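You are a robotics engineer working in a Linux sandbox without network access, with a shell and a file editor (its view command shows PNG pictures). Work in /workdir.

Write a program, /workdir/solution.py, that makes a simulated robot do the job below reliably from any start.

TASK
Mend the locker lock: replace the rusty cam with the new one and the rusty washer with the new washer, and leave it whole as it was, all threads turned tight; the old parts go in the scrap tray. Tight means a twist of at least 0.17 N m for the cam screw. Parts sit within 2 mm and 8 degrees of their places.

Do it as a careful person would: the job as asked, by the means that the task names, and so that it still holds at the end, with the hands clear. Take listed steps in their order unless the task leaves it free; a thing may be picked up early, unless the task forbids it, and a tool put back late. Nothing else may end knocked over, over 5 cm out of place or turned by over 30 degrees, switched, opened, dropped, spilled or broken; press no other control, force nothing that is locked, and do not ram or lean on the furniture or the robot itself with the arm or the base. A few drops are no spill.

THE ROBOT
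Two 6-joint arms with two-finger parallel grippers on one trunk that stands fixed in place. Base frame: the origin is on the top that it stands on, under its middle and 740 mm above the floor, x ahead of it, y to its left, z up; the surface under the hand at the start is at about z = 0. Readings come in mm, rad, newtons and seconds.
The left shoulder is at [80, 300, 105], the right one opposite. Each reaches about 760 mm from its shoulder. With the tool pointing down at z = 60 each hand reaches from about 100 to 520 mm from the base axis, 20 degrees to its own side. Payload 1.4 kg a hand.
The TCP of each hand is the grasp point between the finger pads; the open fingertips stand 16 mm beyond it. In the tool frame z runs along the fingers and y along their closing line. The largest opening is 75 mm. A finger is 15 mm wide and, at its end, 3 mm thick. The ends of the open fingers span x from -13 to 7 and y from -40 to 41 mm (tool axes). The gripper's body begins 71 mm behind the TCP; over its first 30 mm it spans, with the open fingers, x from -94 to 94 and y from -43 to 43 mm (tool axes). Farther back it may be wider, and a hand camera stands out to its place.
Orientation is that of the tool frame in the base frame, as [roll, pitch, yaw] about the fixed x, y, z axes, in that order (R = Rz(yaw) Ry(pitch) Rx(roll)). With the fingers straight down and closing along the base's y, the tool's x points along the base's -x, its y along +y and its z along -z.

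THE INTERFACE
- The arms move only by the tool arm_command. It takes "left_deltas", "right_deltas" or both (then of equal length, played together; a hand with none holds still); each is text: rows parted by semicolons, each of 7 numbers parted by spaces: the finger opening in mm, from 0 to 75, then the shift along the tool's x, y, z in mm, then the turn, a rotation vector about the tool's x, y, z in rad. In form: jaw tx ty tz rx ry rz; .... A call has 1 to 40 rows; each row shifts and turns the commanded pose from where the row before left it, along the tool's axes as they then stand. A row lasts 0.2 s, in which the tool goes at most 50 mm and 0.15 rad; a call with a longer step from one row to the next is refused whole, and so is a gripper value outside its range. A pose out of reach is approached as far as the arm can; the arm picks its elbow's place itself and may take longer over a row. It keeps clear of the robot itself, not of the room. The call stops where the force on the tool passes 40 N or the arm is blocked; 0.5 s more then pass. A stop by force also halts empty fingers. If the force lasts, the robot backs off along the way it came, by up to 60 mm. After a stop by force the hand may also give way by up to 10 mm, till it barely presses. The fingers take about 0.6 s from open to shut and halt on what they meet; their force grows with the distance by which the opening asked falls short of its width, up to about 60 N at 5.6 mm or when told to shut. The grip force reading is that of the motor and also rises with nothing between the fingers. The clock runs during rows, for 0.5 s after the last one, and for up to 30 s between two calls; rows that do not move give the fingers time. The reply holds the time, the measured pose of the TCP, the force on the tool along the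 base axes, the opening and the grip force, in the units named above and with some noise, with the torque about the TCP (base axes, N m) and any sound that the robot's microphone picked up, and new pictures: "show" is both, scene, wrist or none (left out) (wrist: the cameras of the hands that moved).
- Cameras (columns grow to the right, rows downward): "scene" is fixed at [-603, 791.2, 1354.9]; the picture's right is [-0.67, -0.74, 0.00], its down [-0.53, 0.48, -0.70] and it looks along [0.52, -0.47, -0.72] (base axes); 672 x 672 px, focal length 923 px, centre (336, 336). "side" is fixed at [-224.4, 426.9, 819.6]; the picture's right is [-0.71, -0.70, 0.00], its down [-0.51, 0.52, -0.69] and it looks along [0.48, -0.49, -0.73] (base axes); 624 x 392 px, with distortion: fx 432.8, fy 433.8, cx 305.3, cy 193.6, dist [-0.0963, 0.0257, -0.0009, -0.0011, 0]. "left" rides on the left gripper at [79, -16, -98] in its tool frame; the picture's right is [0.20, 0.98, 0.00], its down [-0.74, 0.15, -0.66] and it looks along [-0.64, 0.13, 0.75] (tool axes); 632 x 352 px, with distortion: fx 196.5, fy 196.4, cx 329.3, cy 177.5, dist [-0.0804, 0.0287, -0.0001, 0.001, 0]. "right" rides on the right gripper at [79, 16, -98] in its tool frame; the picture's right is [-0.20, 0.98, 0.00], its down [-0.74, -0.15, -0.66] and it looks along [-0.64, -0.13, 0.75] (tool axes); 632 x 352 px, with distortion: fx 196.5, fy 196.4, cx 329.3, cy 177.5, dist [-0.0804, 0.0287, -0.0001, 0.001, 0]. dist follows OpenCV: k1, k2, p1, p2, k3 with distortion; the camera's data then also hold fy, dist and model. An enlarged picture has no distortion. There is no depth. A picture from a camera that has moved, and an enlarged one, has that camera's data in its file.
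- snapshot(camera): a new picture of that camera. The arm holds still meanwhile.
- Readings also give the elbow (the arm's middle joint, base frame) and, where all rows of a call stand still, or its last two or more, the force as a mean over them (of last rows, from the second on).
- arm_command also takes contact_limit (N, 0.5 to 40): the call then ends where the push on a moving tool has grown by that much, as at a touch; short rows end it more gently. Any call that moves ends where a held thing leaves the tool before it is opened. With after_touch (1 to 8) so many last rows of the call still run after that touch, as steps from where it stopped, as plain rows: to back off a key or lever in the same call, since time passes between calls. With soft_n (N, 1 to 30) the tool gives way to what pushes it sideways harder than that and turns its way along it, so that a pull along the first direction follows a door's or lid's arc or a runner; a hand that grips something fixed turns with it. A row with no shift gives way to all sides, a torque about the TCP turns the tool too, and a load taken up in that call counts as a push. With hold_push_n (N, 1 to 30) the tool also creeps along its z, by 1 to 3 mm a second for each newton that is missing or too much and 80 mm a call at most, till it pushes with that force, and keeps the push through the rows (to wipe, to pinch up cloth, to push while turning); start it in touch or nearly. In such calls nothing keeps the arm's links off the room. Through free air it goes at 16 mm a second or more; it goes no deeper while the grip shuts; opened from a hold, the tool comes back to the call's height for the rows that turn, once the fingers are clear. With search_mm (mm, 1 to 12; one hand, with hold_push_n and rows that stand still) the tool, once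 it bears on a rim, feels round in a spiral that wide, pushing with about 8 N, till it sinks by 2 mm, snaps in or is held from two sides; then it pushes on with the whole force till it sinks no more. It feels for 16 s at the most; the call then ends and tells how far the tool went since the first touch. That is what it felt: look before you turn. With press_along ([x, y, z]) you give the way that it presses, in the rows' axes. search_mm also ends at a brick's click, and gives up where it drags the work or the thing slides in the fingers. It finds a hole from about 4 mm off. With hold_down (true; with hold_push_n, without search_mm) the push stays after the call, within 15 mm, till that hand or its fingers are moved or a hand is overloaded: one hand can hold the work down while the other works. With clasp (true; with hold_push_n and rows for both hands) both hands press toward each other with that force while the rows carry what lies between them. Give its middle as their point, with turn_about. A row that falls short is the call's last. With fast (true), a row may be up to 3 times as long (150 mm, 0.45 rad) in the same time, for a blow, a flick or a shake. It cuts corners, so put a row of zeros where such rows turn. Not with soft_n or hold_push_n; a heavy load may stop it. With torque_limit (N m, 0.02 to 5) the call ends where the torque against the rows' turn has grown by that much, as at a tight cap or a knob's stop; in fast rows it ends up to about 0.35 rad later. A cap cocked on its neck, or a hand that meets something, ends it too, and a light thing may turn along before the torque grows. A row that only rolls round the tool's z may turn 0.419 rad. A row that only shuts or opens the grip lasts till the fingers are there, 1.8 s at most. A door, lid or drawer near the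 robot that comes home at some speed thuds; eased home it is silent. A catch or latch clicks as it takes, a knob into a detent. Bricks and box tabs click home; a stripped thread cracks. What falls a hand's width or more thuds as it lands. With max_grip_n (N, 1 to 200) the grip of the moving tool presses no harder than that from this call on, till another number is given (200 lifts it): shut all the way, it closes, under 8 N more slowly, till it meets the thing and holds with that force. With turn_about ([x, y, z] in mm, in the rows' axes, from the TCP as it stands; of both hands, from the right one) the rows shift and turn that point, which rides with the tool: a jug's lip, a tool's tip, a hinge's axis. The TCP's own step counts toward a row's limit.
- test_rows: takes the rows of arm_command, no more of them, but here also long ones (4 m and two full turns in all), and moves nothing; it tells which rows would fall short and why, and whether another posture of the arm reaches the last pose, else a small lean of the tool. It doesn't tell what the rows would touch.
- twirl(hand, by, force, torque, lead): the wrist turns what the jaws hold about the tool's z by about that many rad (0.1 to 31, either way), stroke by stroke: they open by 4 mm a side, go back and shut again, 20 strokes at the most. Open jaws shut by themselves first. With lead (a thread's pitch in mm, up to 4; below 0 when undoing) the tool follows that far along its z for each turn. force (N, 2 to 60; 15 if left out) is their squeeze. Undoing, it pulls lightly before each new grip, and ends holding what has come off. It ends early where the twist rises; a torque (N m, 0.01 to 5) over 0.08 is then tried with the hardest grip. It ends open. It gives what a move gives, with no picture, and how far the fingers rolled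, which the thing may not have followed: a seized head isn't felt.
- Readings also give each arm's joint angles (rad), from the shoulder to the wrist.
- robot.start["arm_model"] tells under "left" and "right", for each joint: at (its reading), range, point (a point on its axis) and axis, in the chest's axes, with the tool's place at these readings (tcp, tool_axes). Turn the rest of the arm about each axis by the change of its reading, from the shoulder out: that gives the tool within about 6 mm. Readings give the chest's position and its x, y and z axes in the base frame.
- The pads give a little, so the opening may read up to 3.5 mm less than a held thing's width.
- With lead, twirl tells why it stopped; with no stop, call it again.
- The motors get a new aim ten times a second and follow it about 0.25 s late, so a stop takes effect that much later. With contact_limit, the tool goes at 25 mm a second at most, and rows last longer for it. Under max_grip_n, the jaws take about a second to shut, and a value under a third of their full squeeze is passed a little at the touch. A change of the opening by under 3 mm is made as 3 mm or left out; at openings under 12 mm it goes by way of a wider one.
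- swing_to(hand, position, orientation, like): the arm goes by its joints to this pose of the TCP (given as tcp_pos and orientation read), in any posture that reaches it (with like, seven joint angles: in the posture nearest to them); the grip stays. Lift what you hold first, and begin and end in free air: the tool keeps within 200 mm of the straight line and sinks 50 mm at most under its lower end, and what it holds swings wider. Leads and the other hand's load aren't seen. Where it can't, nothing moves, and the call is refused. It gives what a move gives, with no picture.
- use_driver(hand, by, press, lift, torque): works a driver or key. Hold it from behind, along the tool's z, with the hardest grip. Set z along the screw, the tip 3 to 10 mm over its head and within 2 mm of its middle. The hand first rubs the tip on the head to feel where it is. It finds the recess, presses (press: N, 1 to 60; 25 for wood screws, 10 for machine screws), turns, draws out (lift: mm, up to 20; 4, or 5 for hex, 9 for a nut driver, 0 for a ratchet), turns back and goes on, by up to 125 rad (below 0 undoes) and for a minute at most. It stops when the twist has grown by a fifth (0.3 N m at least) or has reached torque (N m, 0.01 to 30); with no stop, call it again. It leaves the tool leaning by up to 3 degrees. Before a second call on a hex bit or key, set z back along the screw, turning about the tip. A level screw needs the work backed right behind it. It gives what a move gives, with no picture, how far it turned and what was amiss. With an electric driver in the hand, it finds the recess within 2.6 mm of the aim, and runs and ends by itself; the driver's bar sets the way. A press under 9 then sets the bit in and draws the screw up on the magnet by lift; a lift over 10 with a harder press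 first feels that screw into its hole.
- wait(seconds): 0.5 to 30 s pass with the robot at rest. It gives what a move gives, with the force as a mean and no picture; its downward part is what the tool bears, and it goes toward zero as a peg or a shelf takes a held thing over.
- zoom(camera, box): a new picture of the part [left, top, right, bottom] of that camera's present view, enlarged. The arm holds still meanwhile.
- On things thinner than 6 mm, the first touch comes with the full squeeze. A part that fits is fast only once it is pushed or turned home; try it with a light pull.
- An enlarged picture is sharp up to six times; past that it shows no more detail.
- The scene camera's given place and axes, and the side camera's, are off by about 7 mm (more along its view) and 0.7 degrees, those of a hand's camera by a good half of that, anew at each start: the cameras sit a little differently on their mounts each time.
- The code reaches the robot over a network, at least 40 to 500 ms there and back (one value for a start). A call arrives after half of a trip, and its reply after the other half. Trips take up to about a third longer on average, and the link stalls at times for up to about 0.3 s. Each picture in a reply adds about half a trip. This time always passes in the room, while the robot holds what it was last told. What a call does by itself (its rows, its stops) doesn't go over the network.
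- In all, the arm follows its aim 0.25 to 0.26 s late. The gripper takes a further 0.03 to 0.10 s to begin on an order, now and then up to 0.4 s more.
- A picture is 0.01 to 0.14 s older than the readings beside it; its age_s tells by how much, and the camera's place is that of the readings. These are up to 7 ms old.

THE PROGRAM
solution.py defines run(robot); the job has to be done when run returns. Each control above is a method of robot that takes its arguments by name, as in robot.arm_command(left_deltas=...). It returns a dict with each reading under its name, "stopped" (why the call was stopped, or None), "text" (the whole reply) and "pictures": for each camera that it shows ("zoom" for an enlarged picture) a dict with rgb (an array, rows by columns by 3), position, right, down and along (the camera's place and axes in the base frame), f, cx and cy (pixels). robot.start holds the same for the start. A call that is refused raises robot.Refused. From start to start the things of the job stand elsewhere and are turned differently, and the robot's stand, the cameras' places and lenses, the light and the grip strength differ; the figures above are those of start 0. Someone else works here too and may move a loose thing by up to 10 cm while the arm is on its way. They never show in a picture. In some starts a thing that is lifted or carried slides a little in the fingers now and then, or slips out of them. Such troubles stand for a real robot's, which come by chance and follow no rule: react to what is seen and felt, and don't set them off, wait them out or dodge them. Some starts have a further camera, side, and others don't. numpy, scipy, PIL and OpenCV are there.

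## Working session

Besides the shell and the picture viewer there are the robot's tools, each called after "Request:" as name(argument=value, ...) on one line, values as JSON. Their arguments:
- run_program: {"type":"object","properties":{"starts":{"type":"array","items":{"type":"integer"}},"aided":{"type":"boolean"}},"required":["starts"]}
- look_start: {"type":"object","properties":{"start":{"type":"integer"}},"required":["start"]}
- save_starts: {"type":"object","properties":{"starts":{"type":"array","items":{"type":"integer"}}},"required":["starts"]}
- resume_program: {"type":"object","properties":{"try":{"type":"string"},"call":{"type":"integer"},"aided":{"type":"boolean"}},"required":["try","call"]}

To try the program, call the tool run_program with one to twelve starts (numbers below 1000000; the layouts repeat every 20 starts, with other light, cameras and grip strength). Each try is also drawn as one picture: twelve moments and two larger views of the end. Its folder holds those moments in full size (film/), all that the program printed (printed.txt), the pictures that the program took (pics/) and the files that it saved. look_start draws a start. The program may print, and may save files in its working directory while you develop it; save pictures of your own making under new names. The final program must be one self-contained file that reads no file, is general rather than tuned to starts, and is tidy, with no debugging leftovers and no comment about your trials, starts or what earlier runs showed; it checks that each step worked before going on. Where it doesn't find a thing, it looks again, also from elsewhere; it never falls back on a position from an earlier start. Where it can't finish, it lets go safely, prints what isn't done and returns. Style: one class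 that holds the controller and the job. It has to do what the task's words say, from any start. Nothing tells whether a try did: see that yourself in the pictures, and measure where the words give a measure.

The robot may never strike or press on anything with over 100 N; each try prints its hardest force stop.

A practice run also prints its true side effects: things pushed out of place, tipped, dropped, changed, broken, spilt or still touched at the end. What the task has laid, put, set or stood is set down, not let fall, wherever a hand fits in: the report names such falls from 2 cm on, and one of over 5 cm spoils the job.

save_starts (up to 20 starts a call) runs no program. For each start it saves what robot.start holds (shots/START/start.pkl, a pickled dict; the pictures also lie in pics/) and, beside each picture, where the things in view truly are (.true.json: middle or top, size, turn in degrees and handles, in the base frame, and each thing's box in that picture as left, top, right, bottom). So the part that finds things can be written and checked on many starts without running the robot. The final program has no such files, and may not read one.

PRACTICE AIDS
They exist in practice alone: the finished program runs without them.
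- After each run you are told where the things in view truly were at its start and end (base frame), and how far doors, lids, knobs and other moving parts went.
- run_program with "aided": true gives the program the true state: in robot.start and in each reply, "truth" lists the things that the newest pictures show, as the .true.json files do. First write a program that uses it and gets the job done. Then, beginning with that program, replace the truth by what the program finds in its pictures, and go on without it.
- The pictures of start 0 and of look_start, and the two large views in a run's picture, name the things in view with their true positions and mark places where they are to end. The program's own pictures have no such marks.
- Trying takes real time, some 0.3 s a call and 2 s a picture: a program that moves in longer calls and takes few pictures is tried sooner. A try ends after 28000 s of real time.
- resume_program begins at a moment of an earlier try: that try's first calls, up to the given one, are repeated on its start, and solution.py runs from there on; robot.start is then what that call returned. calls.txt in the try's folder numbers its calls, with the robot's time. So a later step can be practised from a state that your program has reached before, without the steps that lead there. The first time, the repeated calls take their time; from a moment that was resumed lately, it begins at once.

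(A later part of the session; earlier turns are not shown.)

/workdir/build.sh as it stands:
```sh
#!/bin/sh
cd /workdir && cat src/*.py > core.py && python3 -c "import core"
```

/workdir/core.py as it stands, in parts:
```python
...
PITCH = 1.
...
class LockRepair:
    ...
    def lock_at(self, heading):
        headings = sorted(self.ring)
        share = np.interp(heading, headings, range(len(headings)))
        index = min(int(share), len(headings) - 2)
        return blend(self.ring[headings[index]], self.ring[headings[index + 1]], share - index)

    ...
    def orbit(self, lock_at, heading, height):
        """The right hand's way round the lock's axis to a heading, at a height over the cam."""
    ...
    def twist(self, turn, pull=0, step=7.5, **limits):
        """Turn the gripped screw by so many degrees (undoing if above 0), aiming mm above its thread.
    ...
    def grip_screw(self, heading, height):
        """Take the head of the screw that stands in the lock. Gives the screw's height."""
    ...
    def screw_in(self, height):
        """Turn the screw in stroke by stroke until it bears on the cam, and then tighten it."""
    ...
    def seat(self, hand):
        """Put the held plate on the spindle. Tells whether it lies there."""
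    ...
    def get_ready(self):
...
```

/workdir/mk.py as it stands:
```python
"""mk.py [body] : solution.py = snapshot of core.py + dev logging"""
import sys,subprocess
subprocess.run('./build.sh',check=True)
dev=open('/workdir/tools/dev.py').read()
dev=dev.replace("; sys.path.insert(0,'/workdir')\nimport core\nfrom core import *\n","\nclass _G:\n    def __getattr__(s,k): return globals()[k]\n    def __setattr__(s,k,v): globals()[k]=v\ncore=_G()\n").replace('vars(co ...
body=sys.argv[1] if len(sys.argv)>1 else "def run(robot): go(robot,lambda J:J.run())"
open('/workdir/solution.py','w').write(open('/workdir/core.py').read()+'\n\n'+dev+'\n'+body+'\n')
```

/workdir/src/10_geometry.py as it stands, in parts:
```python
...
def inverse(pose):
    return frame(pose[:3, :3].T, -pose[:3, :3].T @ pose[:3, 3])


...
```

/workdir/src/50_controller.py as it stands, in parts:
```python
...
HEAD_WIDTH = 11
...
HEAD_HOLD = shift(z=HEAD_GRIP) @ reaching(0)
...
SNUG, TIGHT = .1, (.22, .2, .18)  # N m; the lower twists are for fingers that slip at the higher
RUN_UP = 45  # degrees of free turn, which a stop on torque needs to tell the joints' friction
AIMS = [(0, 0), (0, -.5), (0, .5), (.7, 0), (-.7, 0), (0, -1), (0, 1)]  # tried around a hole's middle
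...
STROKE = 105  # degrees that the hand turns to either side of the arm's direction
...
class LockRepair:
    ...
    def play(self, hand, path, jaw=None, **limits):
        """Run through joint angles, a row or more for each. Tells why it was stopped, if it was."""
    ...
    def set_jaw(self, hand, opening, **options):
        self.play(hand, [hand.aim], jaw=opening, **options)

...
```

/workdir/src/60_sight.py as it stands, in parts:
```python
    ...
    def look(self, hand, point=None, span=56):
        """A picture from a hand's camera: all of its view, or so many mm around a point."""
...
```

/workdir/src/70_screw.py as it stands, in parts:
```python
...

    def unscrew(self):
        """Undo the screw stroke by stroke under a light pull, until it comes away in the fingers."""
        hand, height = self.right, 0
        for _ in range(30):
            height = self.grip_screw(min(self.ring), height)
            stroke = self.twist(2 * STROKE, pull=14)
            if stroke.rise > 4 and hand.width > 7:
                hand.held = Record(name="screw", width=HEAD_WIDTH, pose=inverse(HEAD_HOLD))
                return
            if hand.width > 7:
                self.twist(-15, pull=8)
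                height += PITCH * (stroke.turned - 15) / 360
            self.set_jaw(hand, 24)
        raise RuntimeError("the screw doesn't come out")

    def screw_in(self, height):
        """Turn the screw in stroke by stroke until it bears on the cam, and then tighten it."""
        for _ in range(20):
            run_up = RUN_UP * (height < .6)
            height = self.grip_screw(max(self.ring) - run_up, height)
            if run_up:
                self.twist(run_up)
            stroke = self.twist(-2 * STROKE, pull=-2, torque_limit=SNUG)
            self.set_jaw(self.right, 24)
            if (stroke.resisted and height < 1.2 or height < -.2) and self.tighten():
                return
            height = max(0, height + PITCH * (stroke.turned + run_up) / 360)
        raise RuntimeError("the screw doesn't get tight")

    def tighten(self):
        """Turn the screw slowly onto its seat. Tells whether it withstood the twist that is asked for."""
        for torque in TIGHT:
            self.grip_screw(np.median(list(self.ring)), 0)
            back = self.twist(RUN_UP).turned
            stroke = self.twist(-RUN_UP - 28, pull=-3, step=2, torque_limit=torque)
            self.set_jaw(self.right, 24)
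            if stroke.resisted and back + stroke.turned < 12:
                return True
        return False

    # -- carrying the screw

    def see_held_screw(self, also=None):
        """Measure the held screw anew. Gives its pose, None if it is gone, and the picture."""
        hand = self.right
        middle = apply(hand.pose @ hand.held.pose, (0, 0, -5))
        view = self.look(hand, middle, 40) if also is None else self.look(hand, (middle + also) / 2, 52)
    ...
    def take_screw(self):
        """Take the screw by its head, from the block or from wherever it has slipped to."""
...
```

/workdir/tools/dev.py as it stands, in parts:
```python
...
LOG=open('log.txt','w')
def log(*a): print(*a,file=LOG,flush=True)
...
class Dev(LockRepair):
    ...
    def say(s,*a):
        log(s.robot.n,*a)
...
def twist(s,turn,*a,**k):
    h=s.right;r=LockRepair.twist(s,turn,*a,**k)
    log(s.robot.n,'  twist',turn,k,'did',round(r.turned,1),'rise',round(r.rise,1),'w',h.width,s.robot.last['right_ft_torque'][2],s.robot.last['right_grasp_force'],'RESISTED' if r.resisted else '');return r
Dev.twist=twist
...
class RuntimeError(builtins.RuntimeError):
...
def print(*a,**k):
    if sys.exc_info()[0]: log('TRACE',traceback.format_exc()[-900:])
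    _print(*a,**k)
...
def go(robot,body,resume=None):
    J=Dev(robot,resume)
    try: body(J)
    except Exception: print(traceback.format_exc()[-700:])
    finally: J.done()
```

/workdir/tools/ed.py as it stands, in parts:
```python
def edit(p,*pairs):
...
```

```bash
cd /workdir; cat > /tmp/body.py <<'EOF'
def exp(J):
    J.get_ready();h=J.right;mid=np.median(list(J.ring))
    def tell(what):
        J.play(h,J.orbit(J.lock_at,mid,14),jaw=30);J.look(h,J.lock_at(mid)[:3,3])
        t=J.robot.truth;print(what,t['cam screw']['yaw'],'cam',t['rusty cam']['yaw'],end=' | ');J.say('TELL',what,t['cam screw']['yaw'])
    tell('start')
    for k in range(2):
        J.grip_screw(mid-40,0);J.twist(80,pull=2);J.set_jaw(h,24);tell('undone')
        J.screw_in(.2);tell('tight')
    J.grip_screw(mid+30,0);J.twist(-50,pull=-3,step=2);J.set_jaw(h,24);tell('slip')
    J.grip_screw(mid+30,0);J.twist(-50,pull=-3,step=2);J.set_jaw(h,24);tell('slip')
def run(robot): go(robot,exp)
EOF
python3 mk.py "$(cat /tmp/body.py)"; grep -ac "twist 210" runs/069_start159/log.txt
```

```text
29
```

Request:
run_program(starts=[159,149,157,140,156,133,147,143], aided=true)

```text
start 159: the program ran to its end; ended at 451 s after 247 calls; force stops 0; side effects: none; picture: runs/070_start159/film.png
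truly, at the start (base frame, mm): new washer middle [194.0, -96.0, 2.0], turned -67.0 degrees; new cam middle [183.0, 70.0, 18.0], turned -58.0 degrees; cam screw middle [300.0, -90.0, 57.0], turned -90.0 degrees; rusty cam middle [300.0, -79.0, 58.0], turned -90.0 degrees; rusty washer middle [300.0, -90.0, 55.0], turned -90.0 degrees; scrap tray top [273.0, 267.0, 4.0], turned -101.0 degrees; red scrap tray middle [273.0, 267.0, 15.0], turned -101.0 degrees; leaflet middle [594.0, -134.0, 133.0], turned -99.0 degrees; cross screwdriver middle [343.0, 36.0, 15.0], turned -94.0 degrees; spares board middle [223.0, 54.0, 10.0], turned -58.0 degrees
truly, at the end (base frame, mm): new washer middle [194.0, -96.0, 2.0], turned -67.0 degrees; new cam middle [183.0, 70.0, 18.0], turned -58.0 degrees; cam screw middle [300.0, -90.0, 57.0], turned -102.0 degrees; rusty cam middle [301.0, -80.0, 58.0], turned -97.0 degrees; rusty washer middle [300.0, -90.0, 55.0], turned -94.0 degrees; scrap tray top [273.0, 267.0, 4.0], turned -101.0 degrees; cross screwdriver middle [343.0, 36.0, 15.0], turned -94.0 degrees; spares board middle [223.0, 54.0, 10.0], turned -58.0 degrees; red scrap tray middle [273.0, 267.0, 15.0], turned -101.0 degrees; leaflet middle [594.0, -134.0, 133.0], turned -99.0 degrees
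start -90.0 cam -90.0 | undone -12.0 cam -90.0 | tight -94.0 cam -96.0 | undone -33.0 cam -95.0 | tight -92.0 cam -96.0 | slip -100.0 cam -97.0 | slip -102.0 cam -97.0 |

start 149: the program crashed; ended at 2037 s after 1023 calls; force stops 0; side effects: none; picture: runs/070_start149/film.png
truly, at the start (base frame, mm): new washer middle [193.0, -1.0, 2.0], turned -106.0 degrees; new cam middle [227.0, 140.0, 18.0], turned -88.0 degrees; cam screw middle [300.0, -90.0, 57.0], turned -90.0 degrees; rusty cam middle [300.0, -79.0, 58.0], turned -90.0 degrees; rusty washer middle [300.0, -90.0, 55.0], turned -90.0 degrees; scrap tray top [313.0, 278.0, 4.0], turned -55.0 degrees; red scrap tray middle [313.0, 278.0, 15.0], turned -55.0 degrees; spares board middle [253.0, 107.0, 10.0], turned -88.0 degrees; cross screwdriver middle [369.0, 20.0, 15.0], turned -101.0 degrees; leaflet middle [583.0, -67.0, 133.0], turned -85.0 degrees
truly, at the end (base frame, mm): new washer middle [193.0, -1.0, 2.0], turned -106.0 degrees; new cam middle [227.0, 140.0, 18.0], turned -88.0 degrees; cam screw middle [300.0, -90.0, 57.0], turned -92.0 degrees; rusty cam middle [301.0, -80.0, 58.0], turned -96.0 degrees; rusty washer middle [300.0, -90.0, 55.0], turned -93.0 degrees; scrap tray top [313.0, 278.0, 4.0], turned -55.0 degrees; cross screwdriver middle [369.0, 20.0, 15.0], turned -101.0 degrees; red scrap tray middle [313.0, 278.0, 15.0], turned -55.0 degrees; spares board middle [253.0, 107.0, 10.0], turned -88.0 degrees; leaflet middle [583.0, -67.0, 133.0], turned -85.0 degrees
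            ~~~^^^^^^^^^^^^^^^^^^^^^^^^^^^^^^^^^^^^^^^
  File "solution.py", line 1759, in log
    def log(*a): print(*a,file=LOG,flush=True)
                 ~~~~~^^^^^^^^^^^^^^^^^^^^^^^^
  File "solution.py", line 1866, in print
    if sys.exc_info()[0]: log('TRACE',traceback.format_exc()[-900:])
                          ~~~^^^^^^^^^^^^^^^^^^^^^^^^^^^^^^^^^^^^^^^
  File "solution.py", line 1759, in log
    def log(*a): print(*a,file=LOG,flush=True)
                 ~~~~~^^^^^^^^^^^^^^^^^^^^^^^^
  File "solution.py", line 1866, in print
    if sys.exc_info()[0]: log('TRACE',traceback.format_exc()[-900:])
                                      ~~~~~~~~~~~~~~~~~~~~^^
    return "".join(format_exception(sys.exception(), limit=limit, chain=chain))
                   ~~~~~~~~~~~~~~~~^^^^^^^^^^^^^^^^^^^^^^^^^^^^^^^^^^^^^^^^^^^
    return list(te.format(chain=chain, colorize=colorize))
    yield from _ctx.emit(exc.stack.format(colorize=colorize))
                         ~~~~~~~~~~~~~~~~^^^^^^^^^^^^^^^^^^^
    formatted_frame = self.format_frame_summary(frame_summary, colorize=colorize)
    if frame_summary._dedented_lines and frame_summary._dedented_lines.strip():
       ^^^^^^^^^^^^^^^^^^^^^^^^^^^^^
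    self._lines_dedented = textwrap.dedent(self._lines)
                           ~~~~~~~~~~~~~~~^^^^^^^^^^^^^
    text = re.sub(r'(?m)^' + margin, '', text)
    return _compile(pattern, flags).sub(repl, string, count)
           ~~~~~~~~^^^^^^^^^^^^^^^^
RecursionError: maximum recursion depth exceeded

start 157: the program ran to its end; ended at 1414 s after 703 calls; force stops 0; side effects: none; picture: runs/070_start157/film.png
truly, at the start (base frame, mm): new washer middle [289.0, 125.0, 10.0], turned -119.0 degrees; new cam middle [230.0, 170.0, 18.0], turned -124.0 degrees; cam screw middle [300.0, -40.0, 57.0], turned -90.0 degrees; rusty cam middle [300.0, -29.0, 58.0], turned -90.0 degrees; rusty washer middle [300.0, -40.0, 55.0], turned -90.0 degrees; scrap tray top [410.0, 313.0, 4.0], turned -110.0 degrees; red scrap tray middle [410.0, 313.0, 15.0], turned -110.0 degrees; cross screwdriver middle [370.0, 115.0, 15.0], turned -89.0 degrees; leaflet middle [554.0, -127.0, 133.0], turned -86.0 degrees; spares board middle [232.0, 127.0, 10.0], turned -124.0 degrees
truly, at the end (base frame, mm): new washer middle [289.0, 125.0, 10.0], turned -119.0 degrees; new cam middle [230.0, 170.0, 18.0], turned -124.0 degrees; cam screw middle [300.0, -40.0, 57.0], turned -98.0 degrees; rusty cam middle [301.0, -30.0, 58.0], turned -97.0 degrees; rusty washer middle [300.0, -40.0, 55.0], turned -93.0 degrees; scrap tray top [410.0, 313.0, 4.0], turned -110.0 degrees; red scrap tray middle [410.0, 313.0, 15.0], turned -110.0 degrees; cross screwdriver middle [370.0, 115.0, 15.0], turned -89.0 degrees; spares board middle [232.0, 127.0, 10.0], turned -124.0 degrees; leaflet middle [554.0, -127.0, 133.0], turned -86.0 degrees
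start -90.0 cam -90.0 | undone -12.0 cam -90.0 | tight -94.0 cam -96.0 | undone -34.0 cam -95.0 | tight -94.0 cam -96.0 | slip -95.0 cam -96.0 | slip -98.0 cam -97.0 |

start 140: the program ran to its end; ended at 657 s after 346 calls; force stops 0; side effects: none; picture: runs/070_start140/film.png
truly, at the start (base frame, mm): new washer middle [183.0, 151.0, 2.0], turned -78.0 degrees; new cam middle [188.0, 63.0, 18.0], turned -114.0 degrees; cam screw middle [300.0, -90.0, 57.0], turned -90.0 degrees; rusty cam middle [300.0, -79.0, 58.0], turned -90.0 degrees; rusty washer middle [300.0, -90.0, 55.0], turned -90.0 degrees; scrap tray top [270.0, 260.0, 4.0], turned -98.0 degrees; red scrap tray middle [270.0, 260.0, 15.0], turned -98.0 degrees; leaflet middle [602.0, -145.0, 133.0], turned -87.0 degrees; cross screwdriver middle [338.0, 6.0, 15.0], turned -78.0 degrees; spares board middle [197.0, 21.0, 10.0], turned -114.0 degrees
truly, at the end (base frame, mm): new washer middle [183.0, 151.0, 2.0], turned -78.0 degrees; new cam middle [188.0, 63.0, 18.0], turned -114.0 degrees; cam screw middle [300.0, -90.0, 57.0], turned -102.0 degrees; rusty cam middle [301.0, -80.0, 58.0], turned -97.0 degrees; rusty washer middle [300.0, -90.0, 55.0], turned -94.0 degrees; scrap tray top [270.0, 260.0, 4.0], turned -98.0 degrees; cross screwdriver middle [338.0, 6.0, 15.0], turned -78.0 degrees; spares board middle [197.0, 21.0, 10.0], turned -114.0 degrees; red scrap tray middle [270.0, 260.0, 15.0], turned -98.0 degrees; leaflet middle [602.0, -145.0, 133.0], turned -87.0 degrees
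start -90.0 cam -90.0 | undone -12.0 cam -90.0 | tight -95.0 cam -95.0 | undone -32.0 cam -95.0 | tight -93.0 cam -96.0 | slip -100.0 cam -97.0 | slip -102.0 cam -97.0 |

start 156: the program ran to its end; ended at 322 s after 164 calls; force stops 0; side effects: none; picture: runs/070_start156/film.png
truly, at the start (base frame, mm): new washer middle [129.0, 21.0, 2.0], turned 78.0 degrees; new cam middle [169.0, -2.0, 18.0], turned -108.0 degrees; cam screw middle [300.0, -190.0, 57.0], turned -90.0 degrees; rusty cam middle [300.0, -179.0, 58.0], turned -90.0 degrees; rusty washer middle [300.0, -190.0, 55.0], turned -90.0 degrees; scrap tray top [235.0, 169.0, 4.0], turned -108.0 degrees; leaflet middle [578.0, -400.0, 133.0], turned -81.0 degrees; red scrap tray middle [235.0, 169.0, 15.0], turned -108.0 degrees; cross screwdriver middle [397.0, 5.0, 15.0], turned -59.0 degrees; spares board middle [182.0, -42.0, 10.0], turned -108.0 degrees
truly, at the end (base frame, mm): new washer middle [129.0, 21.0, 2.0], turned 78.0 degrees; new cam middle [169.0, -2.0, 18.0], turned -108.0 degrees; cam screw middle [300.0, -190.0, 57.0], turned -97.0 degrees; rusty cam middle [301.0, -180.0, 58.0], turned -96.0 degrees; rusty washer middle [300.0, -190.0, 55.0], turned -94.0 degrees; scrap tray top [235.0, 169.0, 4.0], turned -108.0 degrees; spares board middle [182.0, -42.0, 10.0], turned -108.0 degrees; cross screwdriver middle [397.0, 5.0, 15.0], turned -59.0 degrees; red scrap tray middle [235.0, 169.0, 15.0], turned -108.0 degrees; leaflet middle [578.0, -400.0, 133.0], turned -81.0 degrees
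start -90.0 cam -90.0 | undone -12.0 cam -90.0 | tight -92.0 cam -96.0 | undone -52.0 cam -95.0 | tight -92.0 cam -96.0 | slip -95.0 cam -96.0 | slip -97.0 cam -96.0 |

start 133: the program ran to its end; ended at 205 s after 108 calls; force stops 0; side effects: none; picture: runs/070_start133/film.png
truly, at the start (base frame, mm): new washer middle [170.0, -255.0, 2.0], turned 65.0 degrees; new cam middle [184.0, -113.0, 18.0], turned -127.0 degrees; cam screw middle [300.0, -190.0, 57.0], turned -90.0 degrees; rusty cam middle [300.0, -179.0, 58.0], turned -90.0 degrees; rusty washer middle [300.0, -190.0, 55.0], turned -90.0 degrees; scrap tray top [174.0, 87.0, 4.0], turned -71.0 degrees; leaflet middle [569.0, -174.0, 133.0], turned -89.0 degrees; spares board middle [183.0, -156.0, 10.0], turned -127.0 degrees; cross screwdriver middle [323.0, -44.0, 15.0], turned -86.0 degrees; red scrap tray middle [174.0, 87.0, 15.0], turned -71.0 degrees
truly, at the end (base frame, mm): new washer middle [170.0, -255.0, 2.0], turned 65.0 degrees; new cam middle [184.0, -113.0, 18.0], turned -127.0 degrees; cam screw middle [300.0, -190.0, 57.0], turned -104.0 degrees; rusty cam middle [301.0, -180.0, 58.0], turned -95.0 degrees; rusty washer middle [300.0, -190.0, 55.0], turned -93.0 degrees; scrap tray top [174.0, 87.0, 4.0], turned -71.0 degrees; spares board middle [183.0, -156.0, 10.0], turned -127.0 degrees; cross screwdriver middle [323.0, -44.0, 15.0], turned -86.0 degrees; leaflet middle [569.0, -174.0, 133.0], turned -89.0 degrees; red scrap tray middle [174.0, 87.0, 15.0], turned -71.0 degrees
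start -90.0 cam -90.0 | undone -12.0 cam -90.0 | tight -96.0 cam -92.0 | undone -30.0 cam -92.0 | tight -95.0 cam -94.0 | slip -102.0 cam -94.0 | slip -104.0 cam -95.0 |

start 147: the program ran to its end; ended at 203 s after 131 calls; force stops 0; side effects: none; picture: runs/070_start147/film.png
truly, at the start (base frame, mm): new washer middle [89.0, -18.0, 6.0], turned 128.0 degrees; new cam middle [141.0, 71.0, 18.0], turned -99.0 degrees; cam screw middle [300.0, -90.0, 57.0], turned -90.0 degrees; rusty cam middle [300.0, -79.0, 58.0], turned -90.0 degrees; rusty washer middle [300.0, -90.0, 55.0], turned -90.0 degrees; scrap tray top [304.0, 294.0, 4.0], turned -64.0 degrees; red scrap tray middle [304.0, 294.0, 15.0], turned -64.0 degrees; leaflet middle [575.0, -173.0, 133.0], turned -84.0 degrees; cross screwdriver middle [349.0, 16.0, 15.0], turned -98.0 degrees; spares board middle [160.0, 33.0, 10.0], turned -99.0 degrees
truly, at the end (base frame, mm): new washer middle [89.0, -18.0, 6.0], turned 128.0 degrees; new cam middle [141.0, 71.0, 18.0], turned -99.0 degrees; cam screw middle [300.0, -90.0, 57.0], turned -104.0 degrees; rusty cam middle [301.0, -80.0, 58.0], turned -95.0 degrees; rusty washer middle [300.0, -90.0, 55.0], turned -93.0 degrees; scrap tray top [304.0, 294.0, 4.0], turned -64.0 degrees; cross screwdriver middle [349.0, 16.0, 15.0], turned -98.0 degrees; red scrap tray middle [304.0, 294.0, 15.0], turned -64.0 degrees; spares board middle [160.0, 33.0, 10.0], turned -99.0 degrees; leaflet middle [575.0, -173.0, 133.0], turned -84.0 degrees
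start -90.0 cam -90.0 | undone -12.0 cam -90.0 | tight -95.0 cam -92.0 | undone -18.0 cam -92.0 | tight -95.0 cam -94.0 | slip -102.0 cam -95.0 | slip -104.0 cam -95.0 |

start 143: the program ran to its end; ended at 785 s after 441 calls; force stops 0; side effects: none; picture: runs/070_start143/film.png
truly, at the start (base frame, mm): new washer middle [187.0, 101.0, 2.0], turned -68.0 degrees; new cam middle [268.0, 174.0, 18.0], turned -98.0 degrees; cam screw middle [300.0, -40.0, 57.0], turned -90.0 degrees; rusty cam middle [300.0, -29.0, 58.0], turned -90.0 degrees; rusty washer middle [300.0, -40.0, 55.0], turned -90.0 degrees; scrap tray top [301.0, 326.0, 4.0], turned -69.0 degrees; red scrap tray middle [301.0, 326.0, 15.0], turned -69.0 degrees; leaflet middle [574.0, -256.0, 133.0], turned -97.0 degrees; spares board middle [288.0, 137.0, 10.0], turned -98.0 degrees; cross screwdriver middle [383.0, 75.0, 15.0], turned -89.0 degrees
truly, at the end (base frame, mm): new washer middle [187.0, 101.0, 2.0], turned -68.0 degrees; new cam middle [268.0, 174.0, 18.0], turned -98.0 degrees; cam screw middle [300.0, -40.0, 57.0], turned -101.0 degrees; rusty cam middle [301.0, -30.0, 58.0], turned -97.0 degrees; rusty washer middle [300.0, -40.0, 55.0], turned -93.0 degrees; scrap tray top [301.0, 326.0, 4.0], turned -69.0 degrees; red scrap tray middle [301.0, 326.0, 15.0], turned -69.0 degrees; cross screwdriver middle [383.0, 75.0, 15.0], turned -89.0 degrees; spares board middle [288.0, 137.0, 10.0], turned -98.0 degrees; leaflet middle [574.0, -256.0, 133.0], turned -97.0 degrees
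start -90.0 cam -90.0 | undone -13.0 cam -90.0 | tight -95.0 cam -96.0 | undone -34.0 cam -95.0 | tight -95.0 cam -96.0 | slip -100.0 cam -97.0 | slip -101.0 cam -97.0 |
```

```bash
cd /workdir; for s in 149 157 143 140 156; do d=runs/070_start$s; echo "== $s"; grep -a "twist\|TELL\|screw height" $d/log.txt | head -46 | sed "s/{.*torque_limit': //; s/{'pull[^}]*}//; s/[{}]//g; s/  */ /g; s/ rise [-0-9.]*//; s/twist //; s/RESISTED/R/; s/did //; s/screw height \([-0-9.]*\) \[('cam screw', \[[^]]*\], \([-0-9.]*\),.*/\n[h\1 yaw \2]/; s/ w [0-9.]*//" | sed 's/^[0-9]* //' | tr '\n' ' ' | sed 's/\[h/\n[h/g' | cut -c1-120; echo; done
```

```text
== 149
TELL start -90.0  
[h0.13 yaw -90.0] 80 77.4 -0.01 50.2  TELL undone -12.0  
[h0.15 yaw -12.0] 45 42.6 -0.03 50.0  -210 0.1 -117.7 -0.02 49.9 R  
[h0.08 yaw -88.0] 45 42.7 -0.04 50.1  -73 0.22 -69.7 0.27 49.7   
[h0.14 yaw -95.0] 45 42.3 -0.07 50.2  -73 0.2 -24.4 0.06 49.7 R  
[h0.17 yaw -94.0] 45 42.3 -0.09 50.1  -73 0.18 -21.7 0.04 49.9 R  
[h0.2 yaw -92.0] 45 42.7 -0.08 49.5  -210 0.1 -25.1 0.01 50.1 R  
[h0.18 yaw -85.0] 45 42.5 -0.03 49.6  -73 0.22 -69.8 0.2 50.4   
[h0.2 yaw -95.0] 45 42.3 -0.05 50.2  -73 0.2 -24.8 0.06 50.0 R  
[h0.18 yaw -94.0] 45 42.3 -0.06 50.0  -73 0.18 -24.0 -0.02 50.4 R  
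[h0.09 yaw -92.0] 45 42.6 -0.08 50.2  -210 0.1 -25.0 -0.02 49.9 R  
[h0.12 yaw -85.0] 45 42.6 -0.04 50.3  -73 0.22 -70.0 0.26 50.2   
[h0.21 yaw -95.0] 45 42.3 -0.07 49.8  -73 0.2 -24.8 0.04 50.0 R  
[h0.09 yaw -94.0] 45 42.4 -0.07 49.9  -73 0.18 -22.0 0.08 49.7 R  
[h0.15 yaw -92.0] 45 42.7 -0.07 49.7  -210 0.1 -25.4 0.0 50.3 R  
[h0.14 yaw -86.0] 45 42.4 -0.02 49.8  -73 0.22 -69.8 0.26 49.4  

== 157
TELL start -90.0  
[h0.12 yaw -90.0] 80 77.0 -0.05 50.3  TELL undone -12.0  
[h0.31 yaw -12.0] 45 42.6 -0.05 49.5  -210 0.1 -118.5 0.0 49.9 R  
[h0.16 yaw -87.0] 45 42.1 -0.04 50.3  -73 0.22 -69.6 0.28 49.9   
[h0.17 yaw -95.0] 45 41.7 -0.14 50.3  -73 0.2 -70.2 0.13 49.5   
[h0.19 yaw -94.0] 45 42.1 -0.1 50.0  -73 0.18 -24.5 0.04 49.8 R  
[h0.13 yaw -93.0] 45 42.5 -0.07 50.2  -210 0.1 -26.7 0.0 49.4 R  
[h0.2 yaw -86.0] 45 42.7 -0.05 50.1  -73 0.22 -69.6 0.29 49.8   
[h0.01 yaw -94.0] 45 42.0 -0.11 49.7  -73 0.2 -27.8 0.05 49.5 R  
[h0.01 yaw -94.0] 45 41.7 -0.14 50.0  -73 0.18 -70.2 0.1 50.3   
[h0.14 yaw -94.0] 45 43.3 -0.09 49.7  -210 0.1 -28.5 -0.03 50.1 R  
[h0.01 yaw -86.0] 45 42.3 -0.04 49.6  -73 0.22 -69.9 0.28 50.2   
[h0.11 yaw -95.0] 45 42.0 -0.07 50.0  -73 0.2 -25.0 0.03 49.9 R  
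[h0.13 yaw -92.0] 45 42.0 -0.08 50.1  -73 0.18 -25.0 0.03 49.7 R  
[h0.13 yaw -92.0] 45 42.7 -0.08 49.8  -210 0.1 -27.6 0.0 49.7 R  
[h0.13 yaw -86.0] 45 42.4 -0.06 50.4  -73 0.22 -69.6 0.25 50.0  

== 143
TELL start -90.0  
[h0.19 yaw -90.0] 80 76.7 -0.06 60.0  TELL undone -13.0  
[h0.19 yaw -13.0] 45 43.2 -0.02 60.4  -210 0.1 -118.9 -0.01 59.4 R  
[h0.2 yaw -88.0] 45 41.9 -0.04 60.3  -73 0.22 -69.6 0.29 60.0   
[h0.16 yaw -95.0] 45 41.7 -0.09 59.8  -73 0.2 -24.9 0.04 59.9 R  
[h0.22 yaw -94.0] 45 41.8 -0.09 60.3  -73 0.18 -22.8 0.03 60.4 R  
[h0.14 yaw -93.0] 45 43.0 -0.1 60.2  -210 0.1 -27.4 0.01 59.8 R  
[h0.15 yaw -86.0] 45 42.0 -0.07 60.0  -73 0.22 -69.6 0.23 60.2   
[h0.17 yaw -95.0] 45 41.9 -0.11 60.0  -73 0.2 -24.2 0.05 60.3 R  
[h0.11 yaw -94.0] 45 41.8 -0.08 59.4  -73 0.18 -23.2 0.05 59.4 R  
[h0.08 yaw -93.0] 45 42.6 -0.06 60.0  -210 0.1 -26.1 0.04 60.1 R  
[h0.17 yaw -86.0] 45 42.1 -0.07 60.0  -73 0.22 -69.5 0.26 60.2   
[h0.16 yaw -95.0] 45 41.9 -0.09 59.8  -73 0.2 -23.1 0.04 60.1 R  
[h0.12 yaw -92.0] 45 41.9 -0.11 59.9  -73 0.18 -22.3 0.02 59.9 R  
[h0.14 yaw -93.0] 45 43.0 -0.08 59.7  -210 0.1 -27.3 -0.02 60.3 R  
[h0.21 yaw -87.0] 45 41.9 -0.07 59.8  -73 0.22 -69.3 0.27 59.9  

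== 140
TELL start -90.0  
[h0.19 yaw -90.0] 80 78.1 -0.01 60.1  TELL undone -12.0  
[h0.22 yaw -12.0] 45 42.8 -0.09 60.7  -210 0.1 -118.8 0.0 60.0 R  
[h0.22 yaw -87.0] 45 42.5 -0.04 60.4  -73 0.22 -70.1 0.26 60.3   
[h0.32 yaw -95.0] 45 42.4 -0.08 59.7  -73 0.2 -26.8 0.04 60.1 R  
[h0.27 yaw -94.0] 45 42.5 -0.07 59.9  -73 0.18 -24.2 0.04 60.3 R  
[h0.15 yaw -92.0] 45 42.4 -0.03 59.5  -210 0.1 -25.1 -0.02 60.0 R  
[h0.26 yaw -85.0] 45 42.5 -0.05 59.8  -73 0.22 -69.2 0.02 60.7 R TELL tight -95.0  
[h0.26 yaw -95.0] 80 77.6 -0.05 60.2  TELL undone -32.0  
[h0.19 yaw -32.0] 45 42.9 -0.04 59.7  -210 0.1 -96.4 -0.02 59.8 R  
[h0.16 yaw -85.0] 45 42.5 -0.05 60.3  -73 0.22 -70.0 0.25 60.7   
[h0.22 yaw -95.0] 45 42.4 -0.06 59.6  -73 0.2 -25.5 0.06 60.1 R  
[h0.2 yaw -94.0] 45 42.2 -0.09 59.8  -73 0.18 -22.0 0.04 60.0 R  
[h0.05 yaw -90.0] 45 42.5 -0.07 60.0  -210 0.1 -28.0 0.01 60.1 R  
[h0.21 yaw -86.0] 45 42.6 -0.04 60.0  -73 0.22 -70.2 0.23 60.7   
[h0.17 yaw -94.0] 45 42.4 -0.02 60.3  

== 156
TELL start -90.0  
[h0.02 yaw -90.0] 80 77.2 0.0 51.6  TELL undone -12.0  
[h0.23 yaw -12.0] 45 42.4 -0.06 51.9  -210 0.1 -122.2 -0.02 51.6 R  
[h0.17 yaw -87.0] 45 42.3 -0.06 51.2  -73 0.22 -70.3 0.13 51.7   
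[h0.21 yaw -94.0] 45 42.1 -0.04 52.4  -73 0.2 -70.0 0.15 52.6   
[h0.21 yaw -93.0] 45 42.3 -0.07 52.4  -73 0.18 -70.1 0.18 51.4   
[h0.17 yaw -93.0] 45 42.3 -0.12 51.8  -210 0.1 -6.7 0.02 52.0 R  
[h0.2 yaw -87.0] 45 42.1 -0.04 51.7  -73 0.22 -70.3 0.21 52.0   
[h0.21 yaw -93.0] 45 42.2 -0.03 51.9  -73 0.2 -70.4 0.19 51.7   
[h0.12 yaw -94.0] 45 42.2 -0.05 51.6  -73 0.18 -45.5 0.08 52.2 R TELL tight -92.0  
[h0.08 yaw -92.0] 80 77.0 -0.08 52.1  TELL undone -52.0  
[h0.06 yaw -52.0] 45 42.3 -0.05 52.0  -210 0.1 -76.8 -0.01 52.2 R  
[h0.13 yaw -84.0] 45 42.2 -0.04 52.1  -73 0.22 -70.2 0.16 52.1   
[h0.13 yaw -93.0] 45 42.4 -0.02 51.9  -73 0.2 -70.3 0.17 51.9   
[h0.17 yaw -93.0] 45 42.1 -0.05 52.7  -73 0.18 -47.3 0.09 51.5 R TELL tight -92.0  
[h0.0 yaw -92.0] 
```

```bash
cd /workdir; cat > /tmp/e10.py <<'EOF'
import sys,glob; sys.path.insert(0,'/workdir/tools')
from ed import edit
edit('src/70_screw.py',(('    def unscrew(self):','    def screw_in('),'''    def unscrew(self):
        """Undo the screw stroke by stroke, at last under a light pull, until it comes away in the fingers."""
        hand, height = self.right, 0
        for _ in range(60):
            try:
                height = self.grip_screw(min(self.ring), height)
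            except RuntimeError:
                if height < LAST_TURNS:
                    raise
                self.places["screw"] = self.places["lock"]
                self.take_screw()
                return
            pull = 14 if height > LAST_TURNS else 3
            stroke = self.twist(2 * STROKE, pull=pull)
            if stroke.rise > 4 and hand.width > 7 and height > LAST_TURNS:
                hand.held = Record(name="screw", width=HEAD_WIDTH, pose=inverse(HEAD_HOLD))
                return
            if hand.width > 7:
                self.twist(-15, pull=pull / 2)
                height += PITCH * (stroke.turned - 15) / 360
            self.set_jaw(hand, 24)
        raise RuntimeError("the screw doesn't come out")

'''),
(('    def tighten(self):','    # -- carrying the screw'),'''    def tighten(self):
        """Turn the screw slowly onto its seat. Tells whether it withstood the twist that is asked for.

        A tight screw follows the run-up only in part, so the stop comes early; the rest is then made up.
        """
        for torque in TIGHT:
            self.grip_screw(np.median(list(self.ring)), 0)
            back = self.twist(RUN_UP).turned
            stroke = self.twist(-RUN_UP - 28, pull=-3, step=2, torque_limit=torque)
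            if stroke.resisted and back + stroke.turned > 6:
                self.twist(-back - stroke.turned - 5, pull=-3, step=2)
            self.set_jaw(self.right, 24)
            if stroke.resisted:
                return True
        return False

'''))
edit('src/50_controller.py',('''RUN_UP = 45''','''LAST_TURNS = 4  # height of the screw from which it may come free within a few strokes
RUN_UP = 45'''))
edit('tools/dev.py',("def log(*a): print(*a,file=LOG,flush=True)","def log(*a): LOG.write(' '.join(map(str,a))+'\\n');LOG.flush()"))
EOF
python3 /tmp/e10.py; python3 mk.py; for d in runs/069_start*; do grep -a "screw height\|twist 210\|MARK unscrew" $d/log.txt | awk '/MARK/{exit} /height/{h=$4} /twist/{printf "%s ", h}'; echo; done; tools/seg.sh 069_start147 259 300 170 | grep -av "trim True"
```

```text
0.3 0.66 1.23 1.7 2.22 2.78 3.24 3.79 4.35 4.83 5.42 5.96 
0.27 0.78 1.31 1.95 2.48 2.89 3.34 4.04 4.48 5.03 5.23 6.06 
0.2 0.69 1.18 1.71 2.18 2.81 3.26 3.82 4.29 4.86 5.3 5.89 
0.35 0.91 1.22 1.85 2.36 2.89 3.36 3.83 4.21 4.83 5.47 5.81 
0.18 0.74 1.24 1.79 2.41 2.84 3.44 3.93 4.49 5.02 5.6 6.09 
0.27 0.76 1.31 1.81 2.38 2.86 3.27 3.88 4.4 4.96 5.36 5.84 
0.2 0.7 1.26 1.76 2.29 2.78 3.25 3.96 4.42 4.9 5.46 5.97 
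0.12 0.79 1.12 1.79 2.34 2.81 3.38 3.96 4.43 5.04 5.57 6.07 
0.35 0.59 1.28 1.8 2.11 2.83 3.34 3.82 4.28 4.87 5.27 5.89 
0.22 0.7 1.28 1.61 2.2 2.77 3.29 3.81 4.33 4.89 5.35 5.74 
0.13 0.55 1.12 1.67 2.24 2.64 3.17 3.67 4.26 4.82 5.32 5.8 
0.34 0.26 0.21 0.66 1.2 1.52 1.67 2.16 2.59 2.64 3.21 3.35 3.73 3.81 3.95 3.91 4.06 4.16 4.08 4.07 4.31 4.42 4.27 4.48 4.39 4.65 5.47 5.57 5.61 
259 let_go ['right', 24] -> w 41.6 23.9 t 455.7
259 MARK park_screw 455.7
261 plan right cost 84.5 h120 l44 open 46 slack 15
263 fit WASHER OK 0.85 0.72 [ 91.1 -12.51 9.24] yaw 42.1 [-17. 1.4]
264 fit BOARD OK 0.80 0.58 [160.78 41.09 10.48] yaw 82.5 [-0.8 -0.9]
265 plan right cost 86.2 h135 l37 open 46 slack 8
267 fit WASHER OK 0.86 0.72 [ 91.34 -13.28 9.44] yaw 41.8 [-16.9 1.6]
271 fit WASHER OK 0.83 0.72 [ 90.82 -13.42 9.43] yaw 41.7 [-16.9 1.6]
275 fit WASHER OK 0.83 0.72 [ 90.87 -13.28 9.27] yaw 42.0 [-16.8 1.6]
276 SOUND right hand out of reach, approached as far as the arm can: row 1 (row 1: the arm would meet the robot's body; short by 9.0 mm and 0.035 rad)
285 pick ['.', 'new washer'] -> True w 41.6 30.7 t 490.5
285 seat ['right'] -> False w 41.6 30.7 t 490.5
288 fit BOARD OK 0.77 0.67 [161.61 36.29 8.95] yaw 82.6 [-0.7 -0.7]
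293 let_go ['right', 42] -> w 41.6 41.9 t 507.7
293 lay_down ['right', 'board'] -> True w 41.6 41.9 t 507.7
298 fit WASHER OK 0.82 0.70 [181.49 66.41 13.83] yaw 26.0 [-0.3 -0.6]
298 find ['right', 'new washer'] -> w 41.6 59.8 t 512.0
298 regain ['right', 'new washer'] -> w 41.6 59.8 t 512.0
299 plan right cost 26.1 h225 l5 open 46 slack 15
```

```bash
cd /workdir; sed -i 's/^LAST_TURNS = 4 /LAST_TURNS = 4.5 /' src/50_controller.py; python3 mk.py; grep -n "^LAST_TURNS" core.py; tail -2 solution.py; cp -r src /tmp/src_071
```

```text
512:LAST_TURNS = 4.5  # height of the screw from which it may come free within a few strokes

def run(robot): go(robot,lambda J:J.run())
```

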